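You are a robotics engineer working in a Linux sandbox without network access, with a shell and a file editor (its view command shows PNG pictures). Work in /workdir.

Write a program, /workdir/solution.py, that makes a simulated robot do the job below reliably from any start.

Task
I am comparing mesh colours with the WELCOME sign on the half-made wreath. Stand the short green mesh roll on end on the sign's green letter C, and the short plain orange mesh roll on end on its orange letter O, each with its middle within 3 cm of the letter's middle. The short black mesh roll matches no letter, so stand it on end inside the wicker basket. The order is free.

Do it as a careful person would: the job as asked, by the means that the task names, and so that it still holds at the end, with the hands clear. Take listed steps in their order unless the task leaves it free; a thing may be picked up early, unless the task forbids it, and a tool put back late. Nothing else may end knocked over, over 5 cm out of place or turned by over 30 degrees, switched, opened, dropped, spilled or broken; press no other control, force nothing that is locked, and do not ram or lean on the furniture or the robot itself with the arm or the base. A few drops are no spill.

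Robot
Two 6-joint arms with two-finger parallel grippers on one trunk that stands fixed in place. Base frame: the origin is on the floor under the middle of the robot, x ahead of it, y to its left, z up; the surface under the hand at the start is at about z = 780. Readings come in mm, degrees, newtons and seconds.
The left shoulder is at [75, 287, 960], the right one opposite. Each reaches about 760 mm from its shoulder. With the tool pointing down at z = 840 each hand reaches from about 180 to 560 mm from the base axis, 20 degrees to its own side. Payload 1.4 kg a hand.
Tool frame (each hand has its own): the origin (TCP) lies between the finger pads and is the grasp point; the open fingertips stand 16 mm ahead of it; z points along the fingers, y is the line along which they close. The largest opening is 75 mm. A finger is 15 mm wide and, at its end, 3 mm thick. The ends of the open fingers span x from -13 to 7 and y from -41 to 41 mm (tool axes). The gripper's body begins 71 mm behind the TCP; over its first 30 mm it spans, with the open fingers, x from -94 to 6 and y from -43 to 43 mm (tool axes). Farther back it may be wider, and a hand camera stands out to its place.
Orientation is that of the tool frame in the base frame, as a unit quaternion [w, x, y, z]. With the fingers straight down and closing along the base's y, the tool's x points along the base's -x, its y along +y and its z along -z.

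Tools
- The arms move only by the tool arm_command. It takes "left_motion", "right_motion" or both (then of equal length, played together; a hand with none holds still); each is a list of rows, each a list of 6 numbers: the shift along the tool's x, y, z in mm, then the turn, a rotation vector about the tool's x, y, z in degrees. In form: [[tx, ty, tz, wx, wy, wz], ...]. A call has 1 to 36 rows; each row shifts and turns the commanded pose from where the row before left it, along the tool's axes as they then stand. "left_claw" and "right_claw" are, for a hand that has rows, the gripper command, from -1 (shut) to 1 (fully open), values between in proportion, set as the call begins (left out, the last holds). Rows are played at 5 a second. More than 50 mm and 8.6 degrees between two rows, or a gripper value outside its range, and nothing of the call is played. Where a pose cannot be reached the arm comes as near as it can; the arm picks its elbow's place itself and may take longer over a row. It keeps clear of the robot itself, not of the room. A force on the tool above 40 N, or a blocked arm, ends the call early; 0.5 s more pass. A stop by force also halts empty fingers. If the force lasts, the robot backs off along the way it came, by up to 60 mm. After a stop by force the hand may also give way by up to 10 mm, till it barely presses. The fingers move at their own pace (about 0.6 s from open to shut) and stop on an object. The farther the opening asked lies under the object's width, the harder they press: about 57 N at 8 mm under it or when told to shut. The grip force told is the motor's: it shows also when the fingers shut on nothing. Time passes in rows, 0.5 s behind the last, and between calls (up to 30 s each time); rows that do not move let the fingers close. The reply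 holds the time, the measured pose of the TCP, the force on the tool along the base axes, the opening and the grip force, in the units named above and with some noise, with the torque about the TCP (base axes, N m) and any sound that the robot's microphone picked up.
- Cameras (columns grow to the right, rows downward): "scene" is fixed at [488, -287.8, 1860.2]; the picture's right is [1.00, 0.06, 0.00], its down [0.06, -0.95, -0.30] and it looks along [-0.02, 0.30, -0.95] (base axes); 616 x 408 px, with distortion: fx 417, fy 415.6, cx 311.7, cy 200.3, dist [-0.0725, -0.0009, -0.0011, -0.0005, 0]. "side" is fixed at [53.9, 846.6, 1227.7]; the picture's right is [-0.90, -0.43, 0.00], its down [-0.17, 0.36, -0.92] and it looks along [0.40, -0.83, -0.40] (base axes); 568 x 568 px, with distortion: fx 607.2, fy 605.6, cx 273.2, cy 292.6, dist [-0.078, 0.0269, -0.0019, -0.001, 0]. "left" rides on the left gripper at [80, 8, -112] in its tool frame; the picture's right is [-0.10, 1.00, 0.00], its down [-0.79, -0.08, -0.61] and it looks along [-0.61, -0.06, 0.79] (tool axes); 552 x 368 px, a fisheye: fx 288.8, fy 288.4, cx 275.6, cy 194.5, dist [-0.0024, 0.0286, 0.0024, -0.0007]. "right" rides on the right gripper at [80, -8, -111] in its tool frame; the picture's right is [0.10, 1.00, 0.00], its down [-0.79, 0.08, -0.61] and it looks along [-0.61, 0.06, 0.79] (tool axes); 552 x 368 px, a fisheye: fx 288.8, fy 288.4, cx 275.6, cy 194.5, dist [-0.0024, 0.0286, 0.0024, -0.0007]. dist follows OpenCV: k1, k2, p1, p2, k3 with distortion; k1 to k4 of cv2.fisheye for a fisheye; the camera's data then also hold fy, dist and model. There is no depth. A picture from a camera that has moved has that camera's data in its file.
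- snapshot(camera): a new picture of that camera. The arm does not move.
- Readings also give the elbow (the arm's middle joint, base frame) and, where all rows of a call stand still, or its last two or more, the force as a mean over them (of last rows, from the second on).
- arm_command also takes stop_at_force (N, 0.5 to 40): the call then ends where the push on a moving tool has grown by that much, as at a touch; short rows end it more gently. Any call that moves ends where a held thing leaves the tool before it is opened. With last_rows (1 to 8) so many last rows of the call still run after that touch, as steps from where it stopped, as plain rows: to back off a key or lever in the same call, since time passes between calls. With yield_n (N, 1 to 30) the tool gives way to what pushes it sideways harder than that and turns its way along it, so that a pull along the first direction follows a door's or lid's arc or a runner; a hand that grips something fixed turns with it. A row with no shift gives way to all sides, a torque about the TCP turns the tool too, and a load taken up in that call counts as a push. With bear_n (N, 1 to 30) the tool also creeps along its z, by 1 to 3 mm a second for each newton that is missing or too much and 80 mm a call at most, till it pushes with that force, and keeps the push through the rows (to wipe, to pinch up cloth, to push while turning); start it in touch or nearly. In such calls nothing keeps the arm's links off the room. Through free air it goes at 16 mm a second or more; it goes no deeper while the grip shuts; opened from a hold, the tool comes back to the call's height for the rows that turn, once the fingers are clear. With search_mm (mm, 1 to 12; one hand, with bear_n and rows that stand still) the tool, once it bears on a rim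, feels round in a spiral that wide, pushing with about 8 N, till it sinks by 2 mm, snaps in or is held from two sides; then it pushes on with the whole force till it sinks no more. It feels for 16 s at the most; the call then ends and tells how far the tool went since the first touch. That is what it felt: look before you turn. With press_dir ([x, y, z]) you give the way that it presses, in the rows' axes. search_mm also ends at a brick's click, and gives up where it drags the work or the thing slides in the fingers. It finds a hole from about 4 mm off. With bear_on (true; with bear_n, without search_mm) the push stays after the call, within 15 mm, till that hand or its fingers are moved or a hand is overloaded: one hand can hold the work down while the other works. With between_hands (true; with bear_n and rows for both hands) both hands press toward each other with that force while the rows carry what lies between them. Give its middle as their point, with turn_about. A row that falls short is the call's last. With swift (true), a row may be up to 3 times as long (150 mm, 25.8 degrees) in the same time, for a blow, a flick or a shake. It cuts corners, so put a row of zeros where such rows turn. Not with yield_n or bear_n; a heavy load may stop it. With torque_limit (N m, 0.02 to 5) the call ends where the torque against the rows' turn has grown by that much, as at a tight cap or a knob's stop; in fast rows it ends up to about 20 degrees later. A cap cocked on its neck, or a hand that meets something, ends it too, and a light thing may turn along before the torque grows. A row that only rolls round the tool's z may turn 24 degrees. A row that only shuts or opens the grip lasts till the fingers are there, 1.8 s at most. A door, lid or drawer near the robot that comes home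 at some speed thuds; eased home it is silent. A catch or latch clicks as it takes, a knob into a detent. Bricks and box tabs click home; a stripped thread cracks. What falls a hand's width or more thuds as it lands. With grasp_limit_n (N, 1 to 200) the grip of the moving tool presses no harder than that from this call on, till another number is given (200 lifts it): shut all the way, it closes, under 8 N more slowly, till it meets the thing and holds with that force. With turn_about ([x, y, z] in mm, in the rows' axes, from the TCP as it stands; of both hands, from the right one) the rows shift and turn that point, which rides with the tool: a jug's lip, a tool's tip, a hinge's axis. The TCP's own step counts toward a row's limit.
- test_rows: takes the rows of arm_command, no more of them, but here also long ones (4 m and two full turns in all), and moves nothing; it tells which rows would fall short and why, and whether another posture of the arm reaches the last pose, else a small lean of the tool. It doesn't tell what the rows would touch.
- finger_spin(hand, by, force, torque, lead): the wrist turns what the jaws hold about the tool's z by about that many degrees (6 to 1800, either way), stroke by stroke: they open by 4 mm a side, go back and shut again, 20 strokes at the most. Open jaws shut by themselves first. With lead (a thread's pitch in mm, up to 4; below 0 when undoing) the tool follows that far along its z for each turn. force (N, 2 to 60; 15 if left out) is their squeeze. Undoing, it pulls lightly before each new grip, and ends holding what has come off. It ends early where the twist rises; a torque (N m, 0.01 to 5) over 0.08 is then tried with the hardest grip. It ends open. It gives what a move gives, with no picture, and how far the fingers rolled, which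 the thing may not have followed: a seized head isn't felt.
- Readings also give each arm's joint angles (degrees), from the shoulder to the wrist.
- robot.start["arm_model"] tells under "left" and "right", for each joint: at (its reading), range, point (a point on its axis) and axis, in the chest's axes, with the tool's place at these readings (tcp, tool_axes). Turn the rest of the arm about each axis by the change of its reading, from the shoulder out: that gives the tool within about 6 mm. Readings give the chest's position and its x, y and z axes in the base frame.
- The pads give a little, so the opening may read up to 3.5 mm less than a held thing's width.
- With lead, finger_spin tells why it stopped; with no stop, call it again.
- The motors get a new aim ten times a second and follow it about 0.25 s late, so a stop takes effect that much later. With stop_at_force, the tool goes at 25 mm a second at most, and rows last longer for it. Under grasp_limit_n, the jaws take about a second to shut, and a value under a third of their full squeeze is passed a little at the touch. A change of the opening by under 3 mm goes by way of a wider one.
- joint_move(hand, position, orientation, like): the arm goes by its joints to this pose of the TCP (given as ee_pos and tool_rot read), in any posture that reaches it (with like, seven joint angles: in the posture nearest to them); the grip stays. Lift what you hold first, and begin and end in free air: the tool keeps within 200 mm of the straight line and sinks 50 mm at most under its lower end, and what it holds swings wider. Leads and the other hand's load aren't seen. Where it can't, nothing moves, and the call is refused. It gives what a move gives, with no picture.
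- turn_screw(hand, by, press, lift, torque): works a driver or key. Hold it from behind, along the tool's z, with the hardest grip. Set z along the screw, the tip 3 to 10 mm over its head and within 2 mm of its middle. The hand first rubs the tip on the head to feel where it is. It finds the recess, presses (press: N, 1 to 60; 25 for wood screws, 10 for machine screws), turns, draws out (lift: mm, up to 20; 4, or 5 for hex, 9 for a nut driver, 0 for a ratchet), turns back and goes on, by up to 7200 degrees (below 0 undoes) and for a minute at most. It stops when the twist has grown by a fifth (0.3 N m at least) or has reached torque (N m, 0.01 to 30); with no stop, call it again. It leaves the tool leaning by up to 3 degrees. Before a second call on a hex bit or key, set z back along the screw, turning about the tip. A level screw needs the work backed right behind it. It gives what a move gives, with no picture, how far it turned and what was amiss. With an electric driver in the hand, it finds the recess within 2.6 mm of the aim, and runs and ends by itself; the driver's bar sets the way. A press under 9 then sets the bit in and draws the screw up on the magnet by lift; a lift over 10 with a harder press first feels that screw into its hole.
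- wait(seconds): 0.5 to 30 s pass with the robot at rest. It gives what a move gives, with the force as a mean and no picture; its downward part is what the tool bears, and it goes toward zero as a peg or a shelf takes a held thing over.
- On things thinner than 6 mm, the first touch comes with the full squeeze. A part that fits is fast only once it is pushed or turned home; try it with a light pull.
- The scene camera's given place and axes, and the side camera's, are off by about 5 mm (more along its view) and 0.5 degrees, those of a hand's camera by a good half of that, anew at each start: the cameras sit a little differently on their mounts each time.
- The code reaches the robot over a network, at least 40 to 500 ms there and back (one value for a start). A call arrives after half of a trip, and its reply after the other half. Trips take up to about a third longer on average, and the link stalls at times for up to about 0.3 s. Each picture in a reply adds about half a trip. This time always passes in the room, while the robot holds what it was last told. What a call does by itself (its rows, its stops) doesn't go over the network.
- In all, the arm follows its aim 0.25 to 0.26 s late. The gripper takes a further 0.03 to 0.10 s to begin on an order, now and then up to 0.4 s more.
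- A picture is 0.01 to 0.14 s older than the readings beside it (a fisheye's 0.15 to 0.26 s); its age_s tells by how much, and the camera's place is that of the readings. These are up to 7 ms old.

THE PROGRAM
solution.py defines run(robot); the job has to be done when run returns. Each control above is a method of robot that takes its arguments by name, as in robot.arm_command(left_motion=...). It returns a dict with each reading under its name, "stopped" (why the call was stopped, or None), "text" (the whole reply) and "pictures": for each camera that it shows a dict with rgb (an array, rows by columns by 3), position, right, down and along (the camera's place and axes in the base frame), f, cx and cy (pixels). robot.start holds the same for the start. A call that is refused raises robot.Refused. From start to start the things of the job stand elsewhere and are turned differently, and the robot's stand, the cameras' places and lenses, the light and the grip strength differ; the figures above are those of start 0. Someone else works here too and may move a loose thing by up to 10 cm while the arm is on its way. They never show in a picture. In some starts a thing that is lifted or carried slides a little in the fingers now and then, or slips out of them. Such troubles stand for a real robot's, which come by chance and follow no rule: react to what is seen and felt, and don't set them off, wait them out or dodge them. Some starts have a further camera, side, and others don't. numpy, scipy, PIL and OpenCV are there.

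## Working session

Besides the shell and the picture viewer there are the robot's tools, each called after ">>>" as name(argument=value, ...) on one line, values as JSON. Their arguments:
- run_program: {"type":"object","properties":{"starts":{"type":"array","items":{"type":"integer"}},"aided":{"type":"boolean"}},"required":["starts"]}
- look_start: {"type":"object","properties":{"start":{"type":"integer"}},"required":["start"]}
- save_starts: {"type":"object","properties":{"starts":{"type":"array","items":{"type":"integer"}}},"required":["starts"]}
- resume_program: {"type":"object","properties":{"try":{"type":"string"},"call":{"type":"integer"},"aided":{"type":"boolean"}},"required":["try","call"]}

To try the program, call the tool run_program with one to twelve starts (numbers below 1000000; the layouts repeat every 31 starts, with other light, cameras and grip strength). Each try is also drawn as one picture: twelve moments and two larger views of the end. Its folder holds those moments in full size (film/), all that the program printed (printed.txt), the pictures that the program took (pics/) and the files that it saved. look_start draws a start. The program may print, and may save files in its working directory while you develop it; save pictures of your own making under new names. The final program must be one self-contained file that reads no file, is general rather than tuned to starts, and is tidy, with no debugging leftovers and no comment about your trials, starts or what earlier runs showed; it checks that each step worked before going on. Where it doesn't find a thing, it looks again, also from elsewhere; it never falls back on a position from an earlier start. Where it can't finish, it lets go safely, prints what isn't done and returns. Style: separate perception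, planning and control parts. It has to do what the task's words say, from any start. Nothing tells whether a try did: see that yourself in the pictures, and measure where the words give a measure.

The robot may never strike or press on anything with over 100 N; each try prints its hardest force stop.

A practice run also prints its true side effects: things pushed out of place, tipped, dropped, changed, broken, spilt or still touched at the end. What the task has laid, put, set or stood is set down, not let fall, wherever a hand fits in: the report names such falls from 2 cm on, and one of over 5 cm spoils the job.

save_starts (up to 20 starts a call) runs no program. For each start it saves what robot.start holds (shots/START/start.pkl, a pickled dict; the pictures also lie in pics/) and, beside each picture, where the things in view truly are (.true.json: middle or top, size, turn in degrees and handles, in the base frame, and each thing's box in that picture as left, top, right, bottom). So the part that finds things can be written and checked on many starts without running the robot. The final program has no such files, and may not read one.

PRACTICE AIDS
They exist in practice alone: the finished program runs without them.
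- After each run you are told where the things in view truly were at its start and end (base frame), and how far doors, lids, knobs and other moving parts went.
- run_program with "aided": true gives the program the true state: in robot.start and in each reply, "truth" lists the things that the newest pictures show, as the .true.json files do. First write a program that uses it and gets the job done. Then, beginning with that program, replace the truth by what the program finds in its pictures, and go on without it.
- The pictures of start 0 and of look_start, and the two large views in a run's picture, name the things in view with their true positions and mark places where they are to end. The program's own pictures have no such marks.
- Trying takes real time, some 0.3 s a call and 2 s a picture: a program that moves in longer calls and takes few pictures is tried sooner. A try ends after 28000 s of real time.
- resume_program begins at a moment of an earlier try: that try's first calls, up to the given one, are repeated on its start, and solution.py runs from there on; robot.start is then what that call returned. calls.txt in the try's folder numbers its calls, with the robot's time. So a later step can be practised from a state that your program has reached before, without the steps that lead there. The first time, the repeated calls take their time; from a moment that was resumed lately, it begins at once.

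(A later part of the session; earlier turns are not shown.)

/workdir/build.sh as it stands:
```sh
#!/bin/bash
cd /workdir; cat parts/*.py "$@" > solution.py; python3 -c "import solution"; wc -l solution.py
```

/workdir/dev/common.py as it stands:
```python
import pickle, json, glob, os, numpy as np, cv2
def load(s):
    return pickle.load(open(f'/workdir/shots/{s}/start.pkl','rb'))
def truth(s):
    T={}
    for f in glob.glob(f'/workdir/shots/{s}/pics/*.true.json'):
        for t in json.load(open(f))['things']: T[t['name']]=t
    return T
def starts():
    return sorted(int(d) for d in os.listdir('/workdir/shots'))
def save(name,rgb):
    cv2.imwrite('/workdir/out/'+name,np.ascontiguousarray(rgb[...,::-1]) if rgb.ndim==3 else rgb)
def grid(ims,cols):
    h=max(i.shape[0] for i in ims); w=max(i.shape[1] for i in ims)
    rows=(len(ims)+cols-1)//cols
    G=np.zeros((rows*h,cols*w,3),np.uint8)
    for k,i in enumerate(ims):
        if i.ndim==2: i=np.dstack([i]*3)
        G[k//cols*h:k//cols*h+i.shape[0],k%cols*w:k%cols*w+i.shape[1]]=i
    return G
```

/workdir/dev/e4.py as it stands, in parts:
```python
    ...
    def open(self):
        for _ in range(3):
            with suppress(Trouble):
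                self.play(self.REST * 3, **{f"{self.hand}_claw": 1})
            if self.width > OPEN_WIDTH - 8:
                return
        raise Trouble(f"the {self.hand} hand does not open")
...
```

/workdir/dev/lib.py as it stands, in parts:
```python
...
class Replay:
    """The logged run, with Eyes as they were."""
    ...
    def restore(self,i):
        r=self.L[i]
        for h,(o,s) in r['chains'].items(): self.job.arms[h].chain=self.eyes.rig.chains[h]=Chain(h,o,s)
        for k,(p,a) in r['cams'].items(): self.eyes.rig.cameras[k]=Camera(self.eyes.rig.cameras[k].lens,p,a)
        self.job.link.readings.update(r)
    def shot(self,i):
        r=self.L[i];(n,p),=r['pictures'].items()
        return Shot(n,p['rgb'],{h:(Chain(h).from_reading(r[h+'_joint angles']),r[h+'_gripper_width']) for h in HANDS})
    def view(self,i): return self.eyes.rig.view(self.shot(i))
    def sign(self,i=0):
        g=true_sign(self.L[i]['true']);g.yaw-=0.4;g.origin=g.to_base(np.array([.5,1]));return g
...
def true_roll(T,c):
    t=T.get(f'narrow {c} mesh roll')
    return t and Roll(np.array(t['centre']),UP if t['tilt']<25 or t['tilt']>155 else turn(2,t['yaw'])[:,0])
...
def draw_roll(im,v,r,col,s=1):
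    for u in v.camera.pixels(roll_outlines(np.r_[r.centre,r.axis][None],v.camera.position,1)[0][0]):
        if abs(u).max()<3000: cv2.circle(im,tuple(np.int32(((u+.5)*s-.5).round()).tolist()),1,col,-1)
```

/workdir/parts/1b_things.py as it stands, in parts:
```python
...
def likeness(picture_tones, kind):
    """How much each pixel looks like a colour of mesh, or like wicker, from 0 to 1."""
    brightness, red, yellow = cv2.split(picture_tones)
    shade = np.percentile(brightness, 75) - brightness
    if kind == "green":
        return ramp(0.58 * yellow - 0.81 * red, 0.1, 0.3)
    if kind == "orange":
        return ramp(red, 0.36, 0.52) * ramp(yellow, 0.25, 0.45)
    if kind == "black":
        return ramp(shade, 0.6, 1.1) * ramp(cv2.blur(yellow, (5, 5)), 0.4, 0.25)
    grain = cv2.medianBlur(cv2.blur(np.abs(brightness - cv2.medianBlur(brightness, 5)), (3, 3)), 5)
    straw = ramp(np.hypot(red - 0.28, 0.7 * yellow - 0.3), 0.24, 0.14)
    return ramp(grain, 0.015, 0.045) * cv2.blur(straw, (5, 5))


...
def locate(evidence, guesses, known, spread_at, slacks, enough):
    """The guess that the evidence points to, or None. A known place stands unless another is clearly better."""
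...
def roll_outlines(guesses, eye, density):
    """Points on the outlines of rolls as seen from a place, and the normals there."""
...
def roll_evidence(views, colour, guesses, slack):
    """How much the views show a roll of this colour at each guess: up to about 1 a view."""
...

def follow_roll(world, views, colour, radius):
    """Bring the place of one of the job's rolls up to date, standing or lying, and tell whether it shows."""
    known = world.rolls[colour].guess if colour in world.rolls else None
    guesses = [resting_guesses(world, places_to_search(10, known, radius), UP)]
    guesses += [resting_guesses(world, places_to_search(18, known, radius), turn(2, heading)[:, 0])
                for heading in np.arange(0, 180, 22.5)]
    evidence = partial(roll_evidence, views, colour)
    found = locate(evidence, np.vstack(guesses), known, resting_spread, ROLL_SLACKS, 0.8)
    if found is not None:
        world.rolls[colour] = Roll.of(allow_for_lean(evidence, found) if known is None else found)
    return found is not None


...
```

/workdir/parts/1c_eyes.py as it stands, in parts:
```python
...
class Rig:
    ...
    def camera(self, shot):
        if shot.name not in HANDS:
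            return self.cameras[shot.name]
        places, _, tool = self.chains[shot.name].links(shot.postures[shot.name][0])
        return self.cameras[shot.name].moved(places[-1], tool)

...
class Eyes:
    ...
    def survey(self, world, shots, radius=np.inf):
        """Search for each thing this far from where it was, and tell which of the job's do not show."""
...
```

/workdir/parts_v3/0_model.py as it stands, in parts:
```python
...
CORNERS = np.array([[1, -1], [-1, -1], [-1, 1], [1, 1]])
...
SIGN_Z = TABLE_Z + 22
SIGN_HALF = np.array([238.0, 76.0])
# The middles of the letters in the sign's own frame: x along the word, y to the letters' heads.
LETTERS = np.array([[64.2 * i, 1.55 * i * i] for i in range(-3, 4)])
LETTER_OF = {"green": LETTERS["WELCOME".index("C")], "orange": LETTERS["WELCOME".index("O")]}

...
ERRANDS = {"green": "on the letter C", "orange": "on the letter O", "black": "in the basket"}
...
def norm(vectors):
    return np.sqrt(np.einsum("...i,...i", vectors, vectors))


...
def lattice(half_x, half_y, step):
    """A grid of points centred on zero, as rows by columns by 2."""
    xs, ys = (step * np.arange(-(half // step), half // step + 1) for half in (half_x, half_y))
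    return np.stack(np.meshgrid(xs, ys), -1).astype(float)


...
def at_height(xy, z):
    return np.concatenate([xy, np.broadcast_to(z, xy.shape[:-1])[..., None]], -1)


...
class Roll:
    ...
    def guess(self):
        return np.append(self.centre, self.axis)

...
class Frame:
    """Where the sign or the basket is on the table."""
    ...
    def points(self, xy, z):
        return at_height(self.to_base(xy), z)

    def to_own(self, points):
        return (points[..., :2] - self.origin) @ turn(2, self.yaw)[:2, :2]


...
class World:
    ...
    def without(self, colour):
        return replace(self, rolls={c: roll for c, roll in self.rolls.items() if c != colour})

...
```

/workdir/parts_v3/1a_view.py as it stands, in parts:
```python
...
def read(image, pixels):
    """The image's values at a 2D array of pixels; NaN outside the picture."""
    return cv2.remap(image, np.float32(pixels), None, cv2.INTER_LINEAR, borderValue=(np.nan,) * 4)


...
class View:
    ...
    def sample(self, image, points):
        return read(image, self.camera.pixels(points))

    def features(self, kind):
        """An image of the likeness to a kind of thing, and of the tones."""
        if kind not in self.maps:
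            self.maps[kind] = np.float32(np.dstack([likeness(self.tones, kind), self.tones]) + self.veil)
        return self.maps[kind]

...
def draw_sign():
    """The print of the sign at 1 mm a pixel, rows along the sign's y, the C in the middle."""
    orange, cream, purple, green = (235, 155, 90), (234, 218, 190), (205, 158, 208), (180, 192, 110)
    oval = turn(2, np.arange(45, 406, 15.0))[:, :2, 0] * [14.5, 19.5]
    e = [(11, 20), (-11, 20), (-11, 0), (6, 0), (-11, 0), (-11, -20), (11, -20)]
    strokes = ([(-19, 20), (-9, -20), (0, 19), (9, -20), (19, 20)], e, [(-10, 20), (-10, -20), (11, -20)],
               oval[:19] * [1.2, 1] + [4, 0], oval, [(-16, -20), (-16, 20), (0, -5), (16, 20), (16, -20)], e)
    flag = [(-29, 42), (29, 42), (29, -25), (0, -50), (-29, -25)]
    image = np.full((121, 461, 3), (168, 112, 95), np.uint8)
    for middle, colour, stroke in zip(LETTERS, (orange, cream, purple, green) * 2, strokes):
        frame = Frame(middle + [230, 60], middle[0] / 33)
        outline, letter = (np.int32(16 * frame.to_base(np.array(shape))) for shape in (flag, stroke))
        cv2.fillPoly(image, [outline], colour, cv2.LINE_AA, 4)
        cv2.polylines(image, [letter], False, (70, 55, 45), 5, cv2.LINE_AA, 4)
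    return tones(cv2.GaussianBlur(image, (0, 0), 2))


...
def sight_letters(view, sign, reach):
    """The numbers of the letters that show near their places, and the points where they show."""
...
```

```bash
cd /workdir; python3 - <<'E'
for d in ('parts','parts_v3'):
    p=f'{d}/1b_things.py'; s=open(p).read()
    s=s.replace('''def follow_roll(world, views, colour, radius):''','''def without_bare_flag(views, sign, letter):
    """The views without a letter's flag if the letter can be read, lest the flag pass for a roll on it."""
    readable = np.vstack([sight_letters(view, sign, 10)[1] for view in views])
    if (norm(sign.to_own(readable) - letter) > 15).all():
        return views
    return [view.without([sign.points(letter + CORNERS * FLAG_HALF, SIGN_Z)]) for view in views]


def follow_roll(world, views, colour, radius):''')
    s=s.replace('''    evidence = partial(roll_evidence, views, colour)
    found = locate(''','''    if colour in LETTER_OF:
        views = without_bare_flag(views, world.sign, LETTER_OF[colour])
    evidence = partial(roll_evidence, views, colour)
    found = locate(''')
    open(p,'w').write(s)
    p=f'{d}/0_model.py'; s=open(p).read()
    s=s.replace('SIGN_HALF = np.array([238.0, 76.0])\n','SIGN_HALF, FLAG_HALF = np.array([238.0, 76.0]), np.array([31.0, 50.0])\n')
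    open(p,'w').write(s)
E
diff <(cat parts/*.py) <(cat parts_v3/*.py)
cd dev; cat > t_flag2.py <<'E'
from lib import *
import copy
for run in sys.argv[1:]:
    R=Replay(run);L=R.L;out=''
    for i in [i for i,r in enumerate(L) if 'world' in r and 'look_round' in r.get('tag','')]:
        R.restore(i);g=L[i]['group']
        ids=[j for j in range(len(L)) if L[j].get('group')==g and L[j]['call']=='snapshot' and 'side' not in L[j]['pictures']]
        w=L[i]['world'];W=World(Frame(**w['sign']),Frame(**w['basket']),{})
        V=[R.view(j) for j in ids]
        for c in LETTER_OF:
            there=norm(W.sign.to_own(true_roll(L[i]['true'],c).centre)-LETTER_OF[c])<30
            t=time.time();bare=without_bare_flag(V,W.sign,LETTER_OF[c]) is not V;t=time.time()-t
            out+=' '+c[0]+{(0,1):'.',(1,0):'+',(0,0):'UNREAD',(1,1):'FALSEBARE'}[int(there),int(bare)]
    print(run[-3:],out,'%.2f'%t)
E
python3 t_flag2.py 035_start247 035_start242 035_start246 035_start248 035_start249 035_start250 035_start252 035_start253 035_start254 035_start255 034_start240 034_start241 034_start243 034_start244 034_start245
```

```text
475a476
>     DBG.append([(0, score), (0, search_sign(views, world.sign)[0])])
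530a532
>     DBG.append(found)
532a535
>         DBG[-1] = found + [(near, near_score)]
657a661
>     DBG.append([(xy, scores.max()), (scores, enough)])
700,701c704
<     foot = basket.points(CORNERS * BASKET_FOOT_HALF, TABLE_Z)
<     rim = basket.points(CORNERS * BASKET_RIM_HALF, BASKET_RIM_Z)
---
>     foot, rim = basket.points(CORNERS * BASKET_FOOT_HALF, TABLE_Z), basket.points(CORNERS * BASKET_RIM_HALF, BASKET_RIM_Z)
728a732
>     DBG.append(known_mean(inside - outside)[0])
773a778
>         DBG.append((best, score, old_score))
953d957
< 
247  g. o. g. o. g. o. g. o. g. o. g. o+ 0.17
242  g. o. g. o. g. o. g. o. g. o. g+ o. g+ o+ 0.18
246  g. o. g. o. g. o. g. o. g. o+ g+ o+ 0.18
248  g. o. g. o. g. o+ gUNREAD o+ g. o+ gUNREAD o+ g+ o+ 0.16
249  g. o. g. o. g. o. g. o. g. o. g+ o. g+ o+ 0.16
250  g. o. g. o. g. o. g. o. g. o. g. o+ g. o+ g+ o+ 0.21
252  g. o. g. o. g. o+ g. o+ g. o+ g. o+ g+ o+ 0.16
253  g. o. g. o. g+ o. g+ o. g+ o. g+ o+ 0.13
254  g. o. g. o. g. o. g. o. g. o+ g. o+ g+ o+ 0.14
255  g. o. g. o. g. o. g. o. g. o+ g. o+ g+ o+ 0.16
240  g. o. g. o. g. o+ g. o+ g. o+ g. o+ g+ o+ 0.15
241  g. o. g. o. g. o+ g. o+ g. o+ g. o+ g+ o+ 0.17
243  g. o. g. o. g. o+ g. o+ g. o+ g+ o+ 0.16
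244  g. o. g. o. g. o+ g. o+ g. o+ g+ o+ 0.16
245  g. o. g. o. g. o. g. o. g. o. g+ o. g+ o+ 0.16
```

```bash
cd /workdir/dev; cat > t_flag3.py <<'E'
from lib import *
R=Replay('035_start247');L=R.L
for i in [i for i,r in enumerate(L) if 'world' in r and 'look_round' in r.get('tag','')][1:]:
    R.restore(i)
    ids=[j for j in range(i-16,i+1) if 'look_round' in L[j].get('tag','') and L[j]['call']=='snapshot']
    w=L[47]['world'];W=World(Frame(**w['sign']),Frame(**w['basket']),{c:Roll(**r) for c,r in w['rolls'].items()})
    print(i,len(ids),R.eyes.survey(W,[R.shot(j) for j in ids]),W.rolls['green'])
E
python3 t_flag3.py
```

```text
114 8 [] Roll(centre=array([ 406.7, -937.6,  810.5]), axis=array([-0.2,  1. ,  0.1]))
181 8 [] Roll(centre=array([ 433.3, -932.2,  816.9]), axis=array([ 0.3,  0.9,  0.2]))
230 4 [] Roll(centre=array([ 402.5, -922.7,  815.1]), axis=array([-0.3,  0.9,  0.1]))
297 8 [] Roll(centre=array([ 430.4, -925.4,  817.7]), axis=array([ 0.3,  0.9,  0.2]))
350 4 [] Roll(centre=array([ 425.8, -936.4,  815. ]), axis=array([ 0.2,  1. ,  0.2]))
```

```bash
cd /workdir/dev; cat > t_flag3.py <<'E'
from lib import *
R=Replay('035_start247');L=R.L
ims=[]
for i in [i for i,r in enumerate(L) if 'world' in r and 'look_round' in r.get('tag','')][1:4]:
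    R.restore(i)
    ids=[j for j in range(i-16,i+1) if 'look_round' in L[j].get('tag','') and L[j]['call']=='snapshot']
    w=L[47]['world'];W=World(Frame(**w['sign']),Frame(**w['basket']),{c:Roll(**r) for c,r in w['rolls'].items()})
    print(i,len(ids),R.eyes.survey(W,[R.shot(j) for j in ids]),W.rolls['green'])
    V=[R.view(j) for j in ids]
    np.set_printoptions(precision=2)
    print(np.array([roll_evidence([v],'green',W.rolls['green'].guess[None],4)[0] for v in V]))
    if not ims:
      for v in V:
        im=v.rgb.copy();draw_roll(im,v,W.rolls['green'],(255,0,0));ims.append(cv2.resize(im,(462,306)))
cv2.imwrite('../out/f247.png',np.vstack([np.hstack(ims[:4]),np.hstack(ims[4:8])])[...,::-1])
E
python3 t_flag3.py; cd ..; grep -h " survey " runs/0[23]*/out.txt | grep LYING | cut -c1-330 | head -30
```

```text
114 8 [] Roll(centre=array([ 406.7, -937.6,  810.5]), axis=array([-0.2,  1. ,  0.1]))
[ 0.11  0.    1.01  0.26  0.1  -0.04  0.    0.25]
181 8 [] Roll(centre=array([ 433.28, -932.25,  816.9 ]), axis=array([ 0.26,  0.95,  0.2 ]))
[ 0.07  0.    0.39  1.02  0.07  0.03  0.    1.  ]
230 4 [] Roll(centre=array([ 402.52, -922.7 ,  815.14]), axis=array([-0.3 ,  0.94,  0.15]))
[ 0.04  0.    1.13  0.14]
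105 survey [] green [ 377.4 -441.   843.7] black [ 384.6 -349.5  860.1] LYING 110 white [ 375. -815.  850.] orange [ 766.2 -404.6  875.6] basket [ 401.3 -121.8   72.1] sign [ 758.3 -330.2  -84.4] | 1.0 1.0 / 2.9 2.9 2.9 2.9 2.9 / 3.1 1.0 1.2 1.0 3.1 / 3.6 3.5 1.4 1.2 3.6 / 2.5 1.3 1.1 0.8 1.6 / 2.0 4.2
302 survey [] green [ 377.4 -441.   843.7] white [ 375. -815.  850.] orange [ 766.2 -404.6  875.6] black [ 452.8 -362.7  808.9] LYING 163 basket [423.  -34.8  88.5] sign [ 758.3 -330.2  -84.4] | 1.9 1.9 / 5.9 5.9 5.9 5.9 5.9 / 7.1 2.3 2.3 7.1 7.1 / 6.7 2.8 2.8 2.3 6.7 / 4.4 1.5 3.4 1.7 / 4.9 8.5
360 survey [] white [ 375. -815.  850.] orange [ 766.2 -404.6  875.6] black [ 452.8 -362.7  808.9] LYING 163 green [ 757.3 -320.5  879.5] basket [423.  -34.8  88.5] sign [ 758.3 -330.2  -84.4] | 1.0 1.0 / 3.2 3.2 3.2 3.2 3.2 / 3.2 3.1 1.2 3.0 3.0 / 3.5 3.5 1.5 1.1 3.5 / 2.0 1.1 0.7 1.1 2.0 / 2.0 4.2
```

View /workdir/out/f247.png

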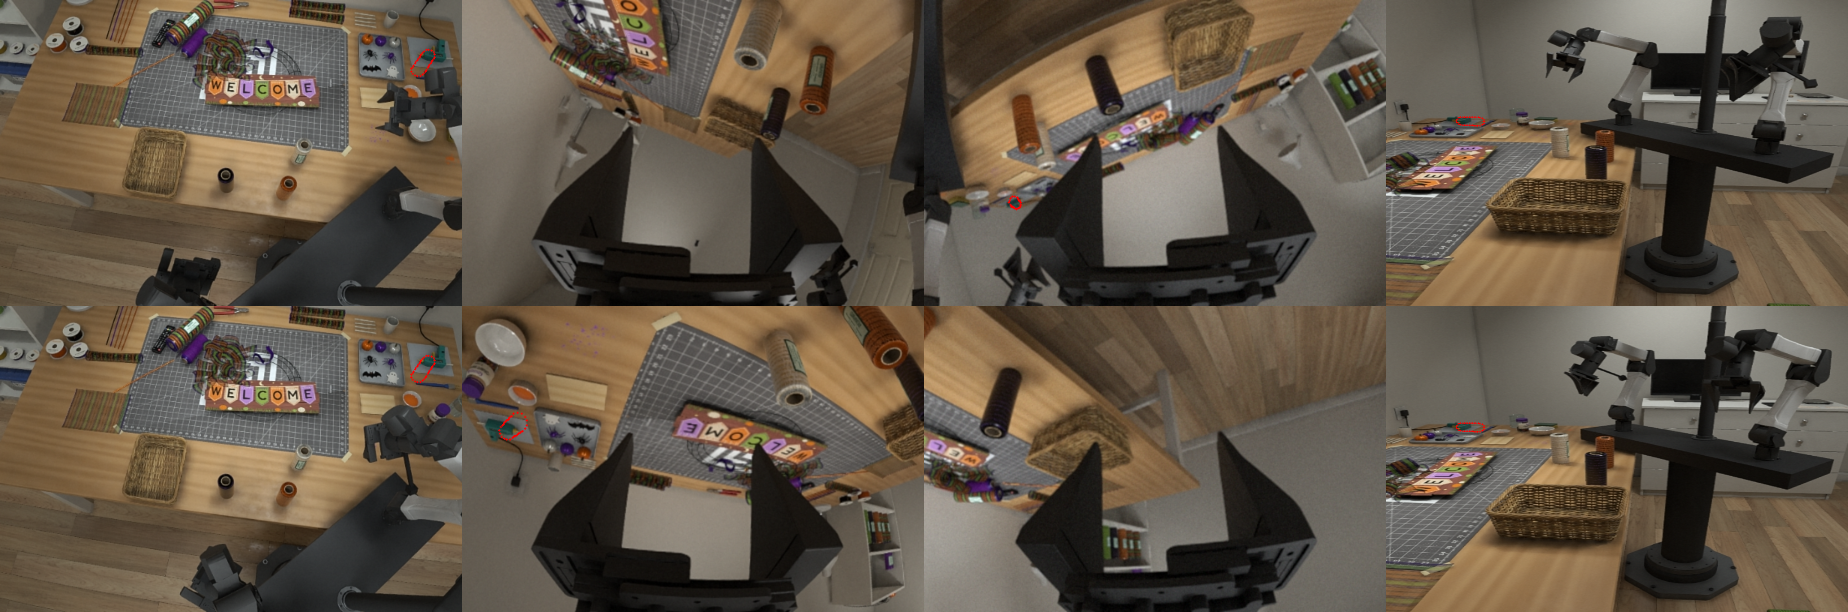

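```bash
cd /workdir/dev; cat > t_imp.py <<'E'
from lib import *
import lib
np.set_printoptions(precision=2)
Y=[]
for run in sys.argv[1:]:
    R=Replay(run);L=R.L
    i=[i for i,r in enumerate(L) if 'world' in r and 'look_round' in r.get('tag','')][0]
    R.restore(i)
    ids=[j for j in range(i-16,i+1) if 'look_round' in L[j].get('tag','') and L[j]['call']=='snapshot']
    ids+=[j for j,r in enumerate(L) if r.get('colour')=='green' and r.get('seen') is not None][:3]
    out=[]
    for j in ids:
        v=R.view(j);t=true_roll(L[j]['true'],'green')
        p,n=roll_outlines(t.guess[None],v.camera.position,2)
        f=v.sample(v.features('green'),p-8*n)[0]
        f=f[f[:,0]>.5]
        if len(f)>10: out.append(np.percentile(f[:,3],5))
    print(run[-3:],np.array(out))
E
python3 t_imp.py 035_start247 035_start242 035_start246 035_start248 035_start249 035_start250 035_start252 035_start253 035_start254 035_start255 034_start240 034_start241 034_start243 034_start244 034_start245
python3 - <<'E'
import sys; sys.path.insert(0,'/workdir/dev')
from lib import *
np.set_printoptions(precision=2)
R=Replay('035_start247');L=R.L;R.restore(114)
for j in [j for j in range(98,115) if L[j]['call']=='snapshot']:
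    v=R.view(j);f=v.sample(v.features('green'),at_height(lattice(80,80,4)+[410,-980],800)).reshape(-1,4);f=f[f[:,0]>.5]
    if len(f):print(j,np.percentile(f[:,2:],[5,50,95],axis=0).T.ravel())
E
```

```text
247 [ 0.39  0.69  0.44  0.56  0.4   0.79  0.25  0.57  0.68  0.65  0.71]
242 [ 0.59  0.46  0.6   0.6   0.55  0.48  0.53  0.6   0.48  0.47  0.61]
246 [ 0.54  0.39  0.68  0.58  0.53  0.73  0.59  0.61  0.65  0.62]
248 [ 0.55  0.88  0.63  0.71  0.48  0.88  0.91  0.7   0.74  0.78  0.83]
249 [ 0.55  0.68  0.71  0.47  0.56  0.79  0.79  0.5   0.78  0.55  0.6 ]
250 [ 0.54  0.67  0.74  0.39  0.52  0.7   0.39  0.69  0.73  0.73]
252 [ 0.35  0.6   0.26  0.49  0.38  0.49  0.71  0.45  0.59  0.56  0.58]
253 [ 0.57  0.48  0.62  0.61  0.56  0.54  0.81  0.62  0.69  0.69  0.71]
254 [ 0.58  0.58  0.53  0.51  0.55  0.73  0.51  0.48  0.73  0.73]
255 [ 0.56  0.59  0.75  0.62  0.54  0.47  0.72  0.6   0.71  0.62  0.6 ]
240 [ 0.5   0.51  0.74  0.65  0.47  0.75  0.65  0.8   0.74  0.79]
241 [ 1.01  0.51  0.72  0.82  0.49  0.72  0.71  0.67  0.58]
243 [ 0.63  0.74  0.65  0.67  0.64  0.57  0.6   0.69  0.62  0.61  0.64]
244 [ 0.43  0.61  0.16  0.47  0.44  0.59  0.49  0.6   0.55  0.58]
245 [ 0.55  0.52  0.59  0.34  0.55  0.36  0.72  0.23  0.58]
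98 [-0.8  -0.5   0.16  0.04  0.08  0.69]
104 [-0.84 -0.65  0.12  0.03  0.06  0.59]
106 [-0.76 -0.51 -0.2  -0.    0.05  0.18]
107 [-0.74 -0.47  0.16  0.05  0.08  0.69]
111 [-0.85 -0.68  0.11  0.02  0.05  0.58]
112 [-0.82 -0.66 -0.16  0.05  0.08  0.3 ]
114 [-0.77 -0.49  0.16  0.04  0.07  0.69]
```

```bash
cd /workdir; sed -i 's/return ramp(0.58 \* yellow - 0.81 \* red, 0.1, 0.3)/return ramp(np.minimum(0.58 * yellow - 0.81 * red, yellow), 0.1, 0.3)/' parts/1b_things.py parts_v3/1b_things.py; grep -n "0.58" parts/1b_things.py; cd dev; cat > t_imp2.py <<'E'
from lib import *
import lib
np.set_printoptions(precision=2)
for run in sys.argv[1:]:
    R=Replay(run);L=R.L
    i=[i for i,r in enumerate(L) if 'world' in r and 'look_round' in r.get('tag','')][0]
    R.restore(i)
    ids=[j for j in range(i-16,i+1) if 'look_round' in L[j].get('tag','') and L[j]['call']=='snapshot']
    w=L[i]['world'];out=''
    for sel in (ids,[j for j in ids[:4] if 'side' not in L[j]['pictures']]):
        V=[R.view(j) for j in sel];out+=' | %d:'%len(V)
        for c in ERRANDS:
            t=Roll(**w['rolls'][c]);big=t.centre+(t.hull-t.centre)*1.25
            W=World(Frame(**w['sign']),Frame(**w['basket']),{})
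            VV=[v.without([big]) for v in V]
            out+=' %s %.1f/'%(c[0],roll_evidence(V,c,t.guess[None],4)[0])
            if follow_roll(W,VV,c,np.inf): out+='%.1f%s%s'%(roll_evidence(VV,c,W.rolls[c].guess[None],4)[0],'S' if W.rolls[c].stands else 'L',W.sign.to_own(W.rolls[c].centre).round())
            else: out+='-'
    print(run[-3:],out)
E
(python3 t_imp2.py 035_start247 035_start242 035_start246 035_start248 035_start249 035_start250 035_start252 > /tmp/a1 &  python3 t_imp2.py 035_start253 035_start254 035_start255 034_start240 034_start241 034_start243 034_start244 034_start245 >/tmp/a2; wait); cat /tmp/a1 /tmp/a2
```

```text
19:        return ramp(np.minimum(0.58 * yellow - 0.81 * red, yellow), 0.1, 0.3)
247  | 8: g 8.0/0.8L[ 109.  160.] o 6.4/2.8L[ 440.  271.] b 6.5/1.7L[  23. -678.] | 3: g 3.1/- o 3.4/- b 2.6/1.0S[-163. -702.]
242  | 8: g 8.0/1.6L[ 785. -137.] o 7.8/2.6L[-218.   37.] b 7.0/1.6L[-183.  108.] | 3: g 3.1/1.1L[-166.  128.] o 3.4/1.7L[-200.   55.] b 2.6/1.1L[-259.  143.]
246  | 8: g 7.3/2.8L[ 833. -154.] o 7.3/- b 7.4/1.4L[127. -74.] | 3: g 3.1/- o 3.9/- b 3.0/-
248  | 8: g 8.7/1.5L[-180.   64.] o 5.2/3.1L[-214.   49.] b 6.3/1.6L[  27. -586.] | 3: g 3.7/- o 2.1/1.2L[-206.   64.] b 2.3/-
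249  | 8: g 7.3/1.7L[-588.  -88.] o 6.9/1.6L[-198.   45.] b 7.1/2.1S[-265. -579.] | 3: g 3.4/- o 3.5/1.1L[-180.   52.] b 2.7/0.9S[-265. -579.]
250  | 8: g 6.9/- o 7.0/2.5L[-224.   52.] b 6.0/1.8L[ 442. -562.] | 3: g 3.4/1.1L[-209.  156.] o 2.8/1.6L[-204.   56.] b 2.5/-
252  | 8: g 8.3/2.5L[-180.  150.] o 6.6/- b 6.4/1.6L[  55. -585.] | 3: g 3.1/0.9L[-152.  127.] o 2.6/- b 2.3/-
253  | 8: g 6.5/1.8L[-167.  138.] o 6.4/- b 4.8/2.2L[-299.  170.] | 3: g 3.6/1.2L[-197.  142.] o 3.4/- b 1.7/1.0L[-258.  156.]
254  | 8: g 7.9/2.6L[ 832. -171.] o 7.5/1.8L[-223.   34.] b 6.2/1.4S[-199.  116.] | 3: g 3.9/- o 2.5/0.9L[-203.   60.] b 2.3/-
255  | 8: g 7.4/1.8L[-163.  129.] o 7.1/2.5L[-208.   44.] b 7.5/2.6L[-205.   71.] | 3: g 3.3/- o 3.2/1.1L[-203.   53.] b 3.1/1.0L[-260.  143.]
240  | 8: g 6.8/1.8L[-194.  152.] o 9.0/2.5L[-222.   48.] b 5.1/1.2S[  75. -536.] | 3: g 3.8/1.1L[-231.  155.] o 3.7/1.8L[-207.   54.] b 2.4/-
241  | 8: g 6.9/2.3L[-144.   82.] o 5.9/2.3L[-198.   52.] b 5.0/1.9L[-215.   68.] | 3: g 2.3/0.8S[-190.   87.] o 2.1/1.1L[-182.   57.] b 1.3/-
243  | 8: g 7.4/1.2L[ 791. -147.] o 5.7/1.9L[-213.   60.] b 6.3/1.5L[-385.  203.] | 3: g 3.1/- o 2.3/1.1L[-197.   -4.] b 2.6/0.9L[-330.  199.]
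244  | 8: g 6.3/1.2L[ 770. -162.] o 7.5/1.9L[-211.   59.] b 4.9/1.7L[-294.  146.] | 3: g 3.3/- o 3.1/0.9L[-205.   53.] b 2.0/-
245  | 8: g 7.4/0.8S[-215.   49.] o 8.1/2.6L[-194.   46.] b 5.8/1.4L[-302.  142.] | 3: g 4.0/- o 3.2/1.2L[-200.   57.] b 3.0/-
```

```bash
cd /workdir; python3 - <<'E'
for d in ('parts','parts_v3'):
    p=f'{d}/1b_things.py'; s=open(p).read()
    a=s.index('def without_bare_flag('); b=s.index('def follow_roll(')
    s=s[:a]+'''def without_bare_flags(views, sign, colour):
    """The views without those flags of a colour whose letters can be read, lest they pass for a roll."""
    readable = {number for view in views for number in sight_letters(view, sign, 10)[0]}
    hulls = [sign.points(LETTERS[number] + CORNERS * FLAG_HALF, SIGN_Z)
             for number in readable if FLAG_COLOURS[number] == colour]
    return [view.without(hulls) for view in views]


'''+s[b:]
    s=s.replace('''    if colour in LETTER_OF:
        views = without_bare_flag(views, world.sign, LETTER_OF[colour])
''','''    if colour in FLAG_COLOURS:
        views = without_bare_flags(views, world.sign, colour)
''')
    open(p,'w').write(s)
    p=f'{d}/0_model.py'; s=open(p).read()
    s=s.replace('LETTER_OF = {','FLAG_COLOURS = ("orange", "cream", "purple", "green", "orange", "cream", "purple")\nLETTER_OF = {')
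    open(p,'w').write(s)
    p=f'{d}/1a_view.py'; s=open(p).read()
    s=s.replace('''    orange, cream, purple, green = (235, 155, 90), (234, 218, 190), (205, 158, 208), (180, 192, 110)
''','''    inks = {"orange": (235, 155, 90), "cream": (234, 218, 190), "purple": (205, 158, 208), "green": (180, 192, 110)}
''').replace('zip(LETTERS, (orange, cream, purple, green) * 2, strokes)','zip(LETTERS, FLAG_COLOURS, strokes)').replace('[outline], colour, cv2','[outline], inks[colour], cv2')
    open(p,'w').write(s)
E
cd dev; (python3 t_imp2.py 035_start247 035_start242 035_start246 035_start248  > /tmp/a1 &  python3 t_imp2.py 035_start255 034_start240 034_start241 034_start245 >/tmp/a2; wait); cat /tmp/a1 /tmp/a2; python3 t_flag3.py
```

```text
247  | 8: g 8.0/0.8L[ 109.  160.] o 6.4/2.8L[ 440.  271.] b 6.5/1.7L[  23. -678.] | 3: g 3.1/- o 3.4/- b 2.6/1.0S[-163. -702.]
242  | 8: g 8.0/1.6L[ 785. -137.] o 7.8/- b 7.0/1.6L[-183.  108.] | 3: g 3.1/1.1L[-166.  128.] o 3.4/- b 2.6/1.1L[-259.  143.]
246  | 8: g 7.3/2.8L[ 833. -154.] o 7.3/- b 7.4/1.4L[127. -74.] | 3: g 3.1/- o 3.9/- b 3.0/-
248  | 8: g 8.7/1.5L[-180.   64.] o 5.2/- b 6.3/1.6L[  27. -586.] | 3: g 3.7/- o 2.1/- b 2.3/-
255  | 8: g 7.4/1.8L[-163.  129.] o 7.1/- b 7.5/2.6L[-205.   71.] | 3: g 3.3/- o 3.2/- b 3.1/1.0L[-260.  143.]
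240  | 8: g 6.8/1.8L[-194.  152.] o 9.0/- b 5.1/1.2S[  75. -536.] | 3: g 3.8/1.1L[-231.  155.] o 3.7/- b 2.4/-
241  | 8: g 6.9/2.3L[-144.   82.] o 5.9/1.0L[-884.  169.] b 5.0/1.9L[-215.   68.] | 3: g 2.3/0.8S[-190.   87.] o 2.1/- b 1.3/-
245  | 8: g 7.4/0.8S[-215.   49.] o 8.1/2.5L[612. -18.] b 5.8/1.4L[-302.  142.] | 3: g 4.0/- o 3.2/- b 3.0/-
114 8 [] Roll(centre=array([ 791.7, -462. ,  798.6]), axis=array([ 0.1,  1. ,  0.1]))
[-0.15 -0.04 -0.07  0.72 -0.15 -0.15  0.    0.71]
181 8 [] Roll(centre=array([ 791.73, -462.43,  798.95]), axis=array([ 0.13,  0.99,  0.1 ]))
[-0.15 -0.04 -0.07  0.71 -0.15 -0.15  0.    0.71]
230 4 ['green'] Roll(centre=array([ 389.41,   65.27,  847.8 ]), axis=array([ 0.01,  0.01,  1.  ]))
[-0.15 -0.12 -0.15 -0.15]
```

```bash
cd /workdir; sed -i 's/resting_spread, ROLL_SLACKS, 0.8)/resting_spread, ROLL_SLACKS, max(0.8, 0.22 * len(views)))/' parts/1b_things.py parts_v3/1b_things.py; cd dev; python3 t_flag3.py | grep Roll; cd ..; ./build.sh; grep -c DBG solution.py; awk 'length>120{print FILENAME":"FNR": "length}' solution.py; python3 -m pyflakes solution.py 2>&1 | head; cp solution.py dev/final_v2.py; md5sum solution.py; cat dev/measure.py
```

```text
114 8 ['green'] Roll(centre=array([ 389.4,   65.3,  847.8]), axis=array([ 0.,  0.,  1.]))
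181 8 ['green'] Roll(centre=array([ 389.41,   65.27,  847.8 ]), axis=array([ 0.01,  0.01,  1.  ]))
230 4 ['green'] Roll(centre=array([ 389.41,   65.27,  847.8 ]), axis=array([ 0.01,  0.01,  1.  ]))
1696 solution.py
0
python3.13: No module named pyflakes
7347d738c5443999e7e3fcef4dfe9ff0  solution.py
import sys, numpy as np
# start sign(x,y) green(x,y) orange(x,y)
worst=0
for l in sys.stdin:
    n,*v=l.split(); s,g,o=np.array(v,float).reshape(3,2)
    a,b=np.linalg.norm(g-s-[1,-1]),np.linalg.norm(o-s-[11.4,-68]); worst=max(worst,a,b)
    print(n,'C %.0f O %.0f'%(a,b),end=' | ')
print('worst %.1f'%worst)
```

>>> run_program(starts=[350,351,352,353,354,355,356,357,358,359,360,361])

```text
start 350: the program ran to its end; ended at 436 s after 190 calls; force stops 0; side effects: none; picture: runs/036_start350/film.png
truly, at the start (base frame, mm): narrow black mesh roll middle [490.0, 173.0, 850.0], turned -26.0 degrees; basket top [692.0, 298.0, 788.0], turned -102.0 degrees; narrow green mesh roll middle [489.0, -84.0, 851.0], turned -57.0 degrees; welcome sign middle [802.0, -135.0, 801.0], turned -129.0 degrees; narrow orange mesh roll middle [359.0, 32.0, 850.0], turned -49.0 degrees; sign face top [725.0, -229.0, 803.0], turned -130.0 degrees; narrow white mesh roll middle [194.0, -209.0, 850.0], turned -135.0 degrees; small bowl middle [269.0, -523.0, 801.0], turned -135.0 degrees; plywood plaque middle [481.0, -509.0, 783.0], turned -131.0 degrees; bead jar lid middle [290.0, -651.0, 859.0], turned -135.0 degrees; bead jar middle [290.0, -651.0, 821.0], turned -135.0 degrees; paint dish middle [407.0, -633.0, 793.0], turned -135.0 degrees; sponge middle [170.0, -651.0, 796.0]
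truly, at the end (base frame, mm): narrow black mesh roll middle [686.0, 293.0, 858.0], turned -8.0 degrees; basket top [692.0, 298.0, 788.0], turned -102.0 degrees; narrow green mesh roll middle [809.0, -124.0, 873.0], turned -77.0 degrees; welcome sign middle [802.0, -135.0, 801.0], turned -129.0 degrees; narrow orange mesh roll middle [757.0, -186.0, 873.0], turned -65.0 degrees; sign face top [725.0, -229.0, 803.0], turned -130.0 degrees; narrow white mesh roll middle [194.0, -209.0, 850.0], turned -135.0 degrees; small bowl middle [269.0, -523.0, 801.0], turned -135.0 degrees; bead jar lid middle [290.0, -651.0, 859.0], turned -135.0 degrees; plywood plaque middle [481.0, -509.0, 783.0], turned -131.0 degrees; bead jar middle [290.0, -651.0, 821.0], turned -135.0 degrees
Done: all three rolls stand in their places.

start 351: the program ran to its end; ended at 429 s after 189 calls; force stops 0; side effects: none; picture: runs/036_start351/film.png
truly, at the start (base frame, mm): narrow black mesh roll middle [363.0, -249.0, 850.0], turned 97.0 degrees; basket top [425.0, 84.0, 788.0], turned 127.0 degrees; narrow green mesh roll middle [464.0, -265.0, 850.0], turned 90.0 degrees; welcome sign middle [813.0, -178.0, 801.0], turned -84.0 degrees; narrow orange mesh roll middle [352.0, -372.0, 850.0], turned 20.0 degrees; sign face top [825.0, -299.0, 803.0], turned -85.0 degrees; curl basket middle [425.0, 84.0, 825.0], turned 127.0 degrees; narrow white mesh roll middle [435.0, -662.0, 850.0], turned -90.0 degrees
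truly, at the end (base frame, mm): narrow black mesh roll middle [419.0, 80.0, 858.0], turned 145.0 degrees; basket top [425.0, 84.0, 788.0], turned 127.0 degrees; narrow green mesh roll middle [803.0, -168.0, 873.0], turned 105.0 degrees; welcome sign middle [813.0, -178.0, 801.0], turned -84.0 degrees; narrow orange mesh roll middle [813.0, -252.0, 873.0], turned 74.0 degrees; sign face top [825.0, -299.0, 803.0], turned -85.0 degrees; curl basket middle [425.0, 84.0, 825.0], turned 127.0 degrees; narrow white mesh roll middle [435.0, -662.0, 850.0], turned -90.0 degrees
Done: all three rolls stand in their places.

start 352: the program ran to its end; ended at 399 s after 207 calls; force stops 0; side effects: none; picture: runs/036_start352/film.png
truly, at the start (base frame, mm): narrow black mesh roll middle [413.0, 324.0, 850.0], turned 105.0 degrees; basket top [332.0, 651.0, 788.0], turned 97.0 degrees; narrow green mesh roll middle [295.0, 201.0, 850.0], turned -132.0 degrees; welcome sign middle [763.0, 172.0, 801.0], turned -84.0 degrees; narrow orange mesh roll middle [385.0, 108.0, 850.0], turned -90.0 degrees; sign face top [775.0, 51.0, 803.0], turned -85.0 degrees; narrow white mesh roll middle [385.0, -122.0, 850.0], turned -90.0 degrees; small bowl middle [660.0, -480.0, 801.0], turned -90.0 degrees; curl basket middle [332.0, 651.0, 825.0], turned 97.0 degrees; plywood plaque middle [800.0, -320.0, 783.0], turned -86.0 degrees
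truly, at the end (base frame, mm): narrow black mesh roll middle [333.0, 645.0, 858.0], turned 153.0 degrees; basket top [332.0, 651.0, 788.0], turned 97.0 degrees; narrow green mesh roll middle [760.0, 185.0, 873.0], turned -103.0 degrees; welcome sign middle [763.0, 172.0, 801.0], turned -84.0 degrees; narrow orange mesh roll middle [765.0, 99.0, 873.0], turned -138.0 degrees; sign face top [775.0, 51.0, 803.0], turned -85.0 degrees; narrow white mesh roll middle [385.0, -122.0, 850.0], turned -90.0 degrees; curl basket middle [332.0, 651.0, 825.0], turned 97.0 degrees
Done: all three rolls stand in their places.

start 353: the program ran to its end; ended at 364 s after 190 calls; force stops 0; side effects: none; picture: runs/036_start353/film.png
truly, at the start (base frame, mm): narrow black mesh roll middle [349.0, 121.0, 850.0], turned -174.0 degrees; basket top [425.0, 341.0, 788.0], turned 75.0 degrees; narrow green mesh roll middle [419.0, -78.0, 850.0], turned 19.0 degrees; welcome sign middle [763.0, 72.0, 801.0], turned -84.0 degrees; narrow orange mesh roll middle [455.0, -248.0, 850.0], turned -88.0 degrees; sign face top [775.0, -49.0, 803.0], turned -85.0 degrees; curl basket middle [425.0, 341.0, 825.0], turned 75.0 degrees; narrow white mesh roll middle [385.0, -359.0, 850.0], turned -90.0 degrees
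truly, at the end (base frame, mm): narrow black mesh roll middle [423.0, 335.0, 858.0], turned -137.0 degrees; basket top [425.0, 341.0, 788.0], turned 75.0 degrees; narrow green mesh roll middle [761.0, 82.0, 873.0], turned 27.0 degrees; welcome sign middle [763.0, 72.0, 801.0], turned -84.0 degrees; narrow orange mesh roll middle [763.0, -2.0, 873.0], turned -88.0 degrees; sign face top [775.0, -49.0, 803.0], turned -85.0 degrees; narrow white mesh roll middle [385.0, -359.0, 850.0], turned -90.0 degrees; curl basket middle [425.0, 341.0, 825.0], turned 75.0 degrees
Done: all three rolls stand in their places.

start 354: the program ran to its end; ended at 432 s after 195 calls; force stops 0; side effects: none; picture: runs/036_start354/film.png
truly, at the start (base frame, mm): narrow black mesh roll middle [418.0, 39.0, 850.0], turned 169.0 degrees; basket top [362.0, 459.0, 788.0], turned -116.0 degrees; narrow green mesh roll middle [314.0, 115.0, 850.0], turned -46.0 degrees; welcome sign middle [763.0, 22.0, 801.0], turned -84.0 degrees; narrow orange mesh roll middle [337.0, 17.0, 850.0], turned -91.0 degrees; sign face top [774.0, -99.0, 803.0], turned -85.0 degrees; narrow white mesh roll middle [385.0, -300.0, 850.0], turned -90.0 degrees; curl basket middle [362.0, 459.0, 825.0], turned -116.0 degrees
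truly, at the end (base frame, mm): narrow black mesh roll middle [362.0, 453.0, 858.0], turned -167.0 degrees; basket top [362.0, 459.0, 788.0], turned -116.0 degrees; narrow green mesh roll middle [759.0, 37.0, 873.0], turned -10.0 degrees; welcome sign middle [763.0, 22.0, 801.0], turned -84.0 degrees; narrow orange mesh roll middle [770.0, -50.0, 873.0], turned -133.0 degrees; sign face top [774.0, -99.0, 803.0], turned -85.0 degrees; narrow white mesh roll middle [385.0, -300.0, 850.0], turned -90.0 degrees; curl basket middle [362.0, 459.0, 825.0], turned -116.0 degrees
Done: all three rolls stand in their places.

start 355: the program ran to its end; ended at 372 s after 192 calls; force stops 0; side effects: none; picture: runs/036_start355/film.png
truly, at the start (base frame, mm): narrow black mesh roll middle [450.0, 112.0, 850.0], turned -107.0 degrees; basket top [411.0, 380.0, 788.0], turned 69.0 degrees; narrow green mesh roll middle [407.0, 21.0, 850.0], turned -178.0 degrees; welcome sign middle [763.0, 22.0, 801.0], turned -84.0 degrees; narrow orange mesh roll middle [444.0, -169.0, 850.0], turned -167.0 degrees; sign face top [774.0, -99.0, 803.0], turned -85.0 degrees; curl basket middle [411.0, 380.0, 825.0], turned 69.0 degrees; narrow white mesh roll middle [332.0, -350.0, 850.0], turned -90.0 degrees
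truly, at the end (base frame, mm): narrow black mesh roll middle [406.0, 374.0, 858.0], turned -130.0 degrees; basket top [411.0, 380.0, 788.0], turned 69.0 degrees; narrow green mesh roll middle [758.0, 32.0, 873.0], turned -172.0 degrees; welcome sign middle [763.0, 22.0, 801.0], turned -84.0 degrees; narrow orange mesh roll middle [769.0, -54.0, 873.0], turned -167.0 degrees; sign face top [774.0, -99.0, 803.0], turned -85.0 degrees; narrow white mesh roll middle [332.0, -350.0, 850.0], turned -90.0 degrees; curl basket middle [411.0, 380.0, 825.0], turned 69.0 degrees
Done: all three rolls stand in their places.

start 356: the program ran to its end; ended at 363 s after 191 calls; force stops 0; side effects: none; picture: runs/036_start356/film.png
truly, at the start (base frame, mm): narrow black mesh roll middle [476.0, -10.0, 850.0], turned 101.0 degrees; basket top [419.0, 244.0, 788.0], turned -88.0 degrees; narrow green mesh roll middle [474.0, -110.0, 850.0], turned 17.0 degrees; welcome sign middle [763.0, -28.0, 801.0], turned -84.0 degrees; narrow orange mesh roll middle [307.0, -181.0, 850.0], turned -10.0 degrees; sign face top [774.0, -149.0, 803.0], turned -85.0 degrees; narrow white mesh roll middle [354.0, -400.0, 850.0], turned -90.0 degrees; curl basket middle [419.0, 244.0, 825.0], turned -88.0 degrees
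truly, at the end (base frame, mm): narrow black mesh roll middle [416.0, 240.0, 858.0], turned 155.0 degrees; basket top [419.0, 244.0, 788.0], turned -88.0 degrees; narrow green mesh roll middle [753.0, -18.0, 873.0], turned 22.0 degrees; welcome sign middle [763.0, -28.0, 801.0], turned -84.0 degrees; narrow orange mesh roll middle [775.0, -101.0, 873.0], turned -64.0 degrees; sign face top [774.0, -149.0, 803.0], turned -85.0 degrees; narrow white mesh roll middle [354.0, -400.0, 850.0], turned -90.0 degrees; curl basket middle [419.0, 244.0, 825.0], turned -88.0 degrees
Done: all three rolls stand in their places.

start 357: the program ran to its end; ended at 490 s after 221 calls; force stops 0; side effects: none; picture: runs/036_start357/film.png
truly, at the start (base frame, mm): narrow black mesh roll middle [532.0, -115.0, 850.0], turned -75.0 degrees; basket top [438.0, 192.0, 788.0], turned 135.0 degrees; narrow green mesh roll middle [356.0, -157.0, 850.0], turned -102.0 degrees; welcome sign middle [813.0, -178.0, 801.0], turned -84.0 degrees; narrow orange mesh roll middle [448.0, -216.0, 850.0], turned 98.0 degrees; sign face top [824.0, -299.0, 803.0], turned -85.0 degrees; curl basket middle [438.0, 192.0, 825.0], turned 135.0 degrees; narrow white mesh roll middle [381.0, -550.0, 850.0], turned -90.0 degrees
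truly, at the end (base frame, mm): narrow black mesh roll middle [436.0, 192.0, 858.0], turned 3.0 degrees; basket top [438.0, 192.0, 788.0], turned 135.0 degrees; narrow green mesh roll middle [810.0, -167.0, 873.0], turned -156.0 degrees; welcome sign middle [813.0, -178.0, 801.0], turned -84.0 degrees; narrow orange mesh roll middle [816.0, -252.0, 873.0], turned 44.0 degrees; sign face top [824.0, -299.0, 803.0], turned -85.0 degrees; narrow white mesh roll middle [381.0, -550.0, 850.0], turned -90.0 degrees; curl basket middle [438.0, 192.0, 825.0], turned 135.0 degrees
While moving the black roll: the left hand did not get to its place.
Done: all three rolls stand in their places.

start 358: the program ran to its end; ended at 371 s after 187 calls; force stops 0; side effects: none; picture: runs/036_start358/film.png
truly, at the start (base frame, mm): narrow black mesh roll middle [324.0, -66.0, 850.0], turned -44.0 degrees; basket top [412.0, 153.0, 789.0], turned -147.0 degrees; narrow green mesh roll middle [493.0, -195.0, 850.0], turned 151.0 degrees; welcome sign middle [763.0, -78.0, 801.0], turned -84.0 degrees; narrow orange mesh roll middle [430.0, -346.0, 850.0], turned 2.0 degrees; sign face top [774.0, -199.0, 803.0], turned -85.0 degrees; curl basket middle [412.0, 153.0, 826.0], turned -147.0 degrees; narrow white mesh roll middle [385.0, -542.0, 850.0], turned -90.0 degrees
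truly, at the end (base frame, mm): narrow black mesh roll middle [410.0, 153.0, 859.0], turned -33.0 degrees; basket top [412.0, 153.0, 789.0], turned -147.0 degrees; narrow green mesh roll middle [757.0, -66.0, 873.0], turned 158.0 degrees; welcome sign middle [763.0, -78.0, 801.0], turned -84.0 degrees; narrow orange mesh roll middle [769.0, -150.0, 873.0], turned 44.0 degrees; sign face top [774.0, -199.0, 803.0], turned -85.0 degrees; narrow white mesh roll middle [385.0, -542.0, 850.0], turned -90.0 degrees; curl basket middle [412.0, 153.0, 826.0], turned -147.0 degrees
Done: all three rolls stand in their places.

start 359: the program ran to its end; ended at 363 s after 195 calls; force stops 0; side effects: none; picture: runs/036_start359/film.png
truly, at the start (base frame, mm): narrow black mesh roll middle [480.0, -51.0, 850.0], turned -129.0 degrees; basket top [364.0, 164.0, 788.0], turned -97.0 degrees; narrow green mesh roll middle [417.0, -148.0, 850.0], turned 179.0 degrees; welcome sign middle [763.0, -28.0, 801.0], turned -84.0 degrees; narrow orange mesh roll middle [463.0, -350.0, 850.0], turned -65.0 degrees; sign face top [774.0, -149.0, 803.0], turned -85.0 degrees; curl basket middle [364.0, 164.0, 825.0], turned -97.0 degrees; narrow white mesh roll middle [385.0, -514.0, 850.0], turned -90.0 degrees
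truly, at the end (base frame, mm): narrow black mesh roll middle [371.0, 161.0, 858.0], turned -111.0 degrees; basket top [364.0, 164.0, 788.0], turned -97.0 degrees; narrow green mesh roll middle [755.0, -19.0, 873.0], turned 178.0 degrees; welcome sign middle [763.0, -28.0, 801.0], turned -84.0 degrees; narrow orange mesh roll middle [770.0, -102.0, 873.0], turned -47.0 degrees; sign face top [774.0, -149.0, 803.0], turned -85.0 degrees; narrow white mesh roll middle [385.0, -514.0, 850.0], turned -90.0 degrees; curl basket middle [364.0, 164.0, 825.0], turned -97.0 degrees
Done: all three rolls stand in their places.

start 360: the program ran to its end; ended at 452 s after 206 calls; force stops 0; side effects: none; picture: runs/036_start360/film.png
truly, at the start (base frame, mm): narrow black mesh roll middle [396.0, -173.0, 850.0], turned 80.0 degrees; basket top [362.0, 17.0, 788.0], turned 4.0 degrees; narrow green mesh roll middle [493.0, -402.0, 850.0], turned 75.0 degrees; welcome sign middle [763.0, -228.0, 801.0], turned -84.0 degrees; narrow orange mesh roll middle [347.0, -474.0, 850.0], turned 103.0 degrees; sign face top [775.0, -349.0, 803.0], turned -85.0 degrees; curl basket middle [362.0, 17.0, 825.0], turned 4.0 degrees; narrow white mesh roll middle [385.0, -703.0, 850.0], turned -90.0 degrees; flat striped mesh piece middle [612.0, 450.0, 782.0], its own corners [[517.0, 577.0, 787.0], [517.0, 323.0, 790.0], [707.0, 323.0, 790.0], [707.0, 577.0, 787.0]], 100% lying open
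truly, at the end (base frame, mm): narrow black mesh roll middle [362.0, 17.0, 858.0], turned 94.0 degrees; narrow green mesh roll middle [760.0, -212.0, 873.0], turned 64.0 degrees; welcome sign middle [763.0, -228.0, 801.0], turned -84.0 degrees; narrow orange mesh roll middle [776.0, -299.0, 873.0], turned 142.0 degrees; sign face top [775.0, -349.0, 803.0], turned -85.0 degrees
Done: all three rolls stand in their places.

start 361: the program ran to its end; ended at 381 s after 193 calls; force stops 0; side effects: none; picture: runs/036_start361/film.png
truly, at the start (base frame, mm): narrow black mesh roll middle [413.0, -67.0, 850.0], turned -177.0 degrees; basket top [405.0, 186.0, 788.0], turned 123.0 degrees; narrow green mesh roll middle [404.0, -196.0, 850.0], turned -88.0 degrees; welcome sign middle [763.0, -128.0, 801.0], turned -84.0 degrees; narrow orange mesh roll middle [404.0, -301.0, 850.0], turned -77.0 degrees; sign face top [774.0, -249.0, 803.0], turned -85.0 degrees; curl basket middle [405.0, 186.0, 825.0], turned 123.0 degrees; narrow white mesh roll middle [313.0, -500.0, 850.0], turned -90.0 degrees
truly, at the end (base frame, mm): narrow black mesh roll middle [400.0, 188.0, 858.0], turned -153.0 degrees; basket top [405.0, 186.0, 788.0], turned 123.0 degrees; narrow green mesh roll middle [765.0, -117.0, 873.0], turned -70.0 degrees; welcome sign middle [763.0, -128.0, 801.0], turned -84.0 degrees; narrow orange mesh roll middle [771.0, -202.0, 873.0], turned -11.0 degrees; sign face top [774.0, -249.0, 803.0], turned -85.0 degrees; narrow white mesh roll middle [313.0, -500.0, 850.0], turned -90.0 degrees; curl basket middle [405.0, 186.0, 825.0], turned 123.0 degrees
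Done: all three rolls stand in their places.
```

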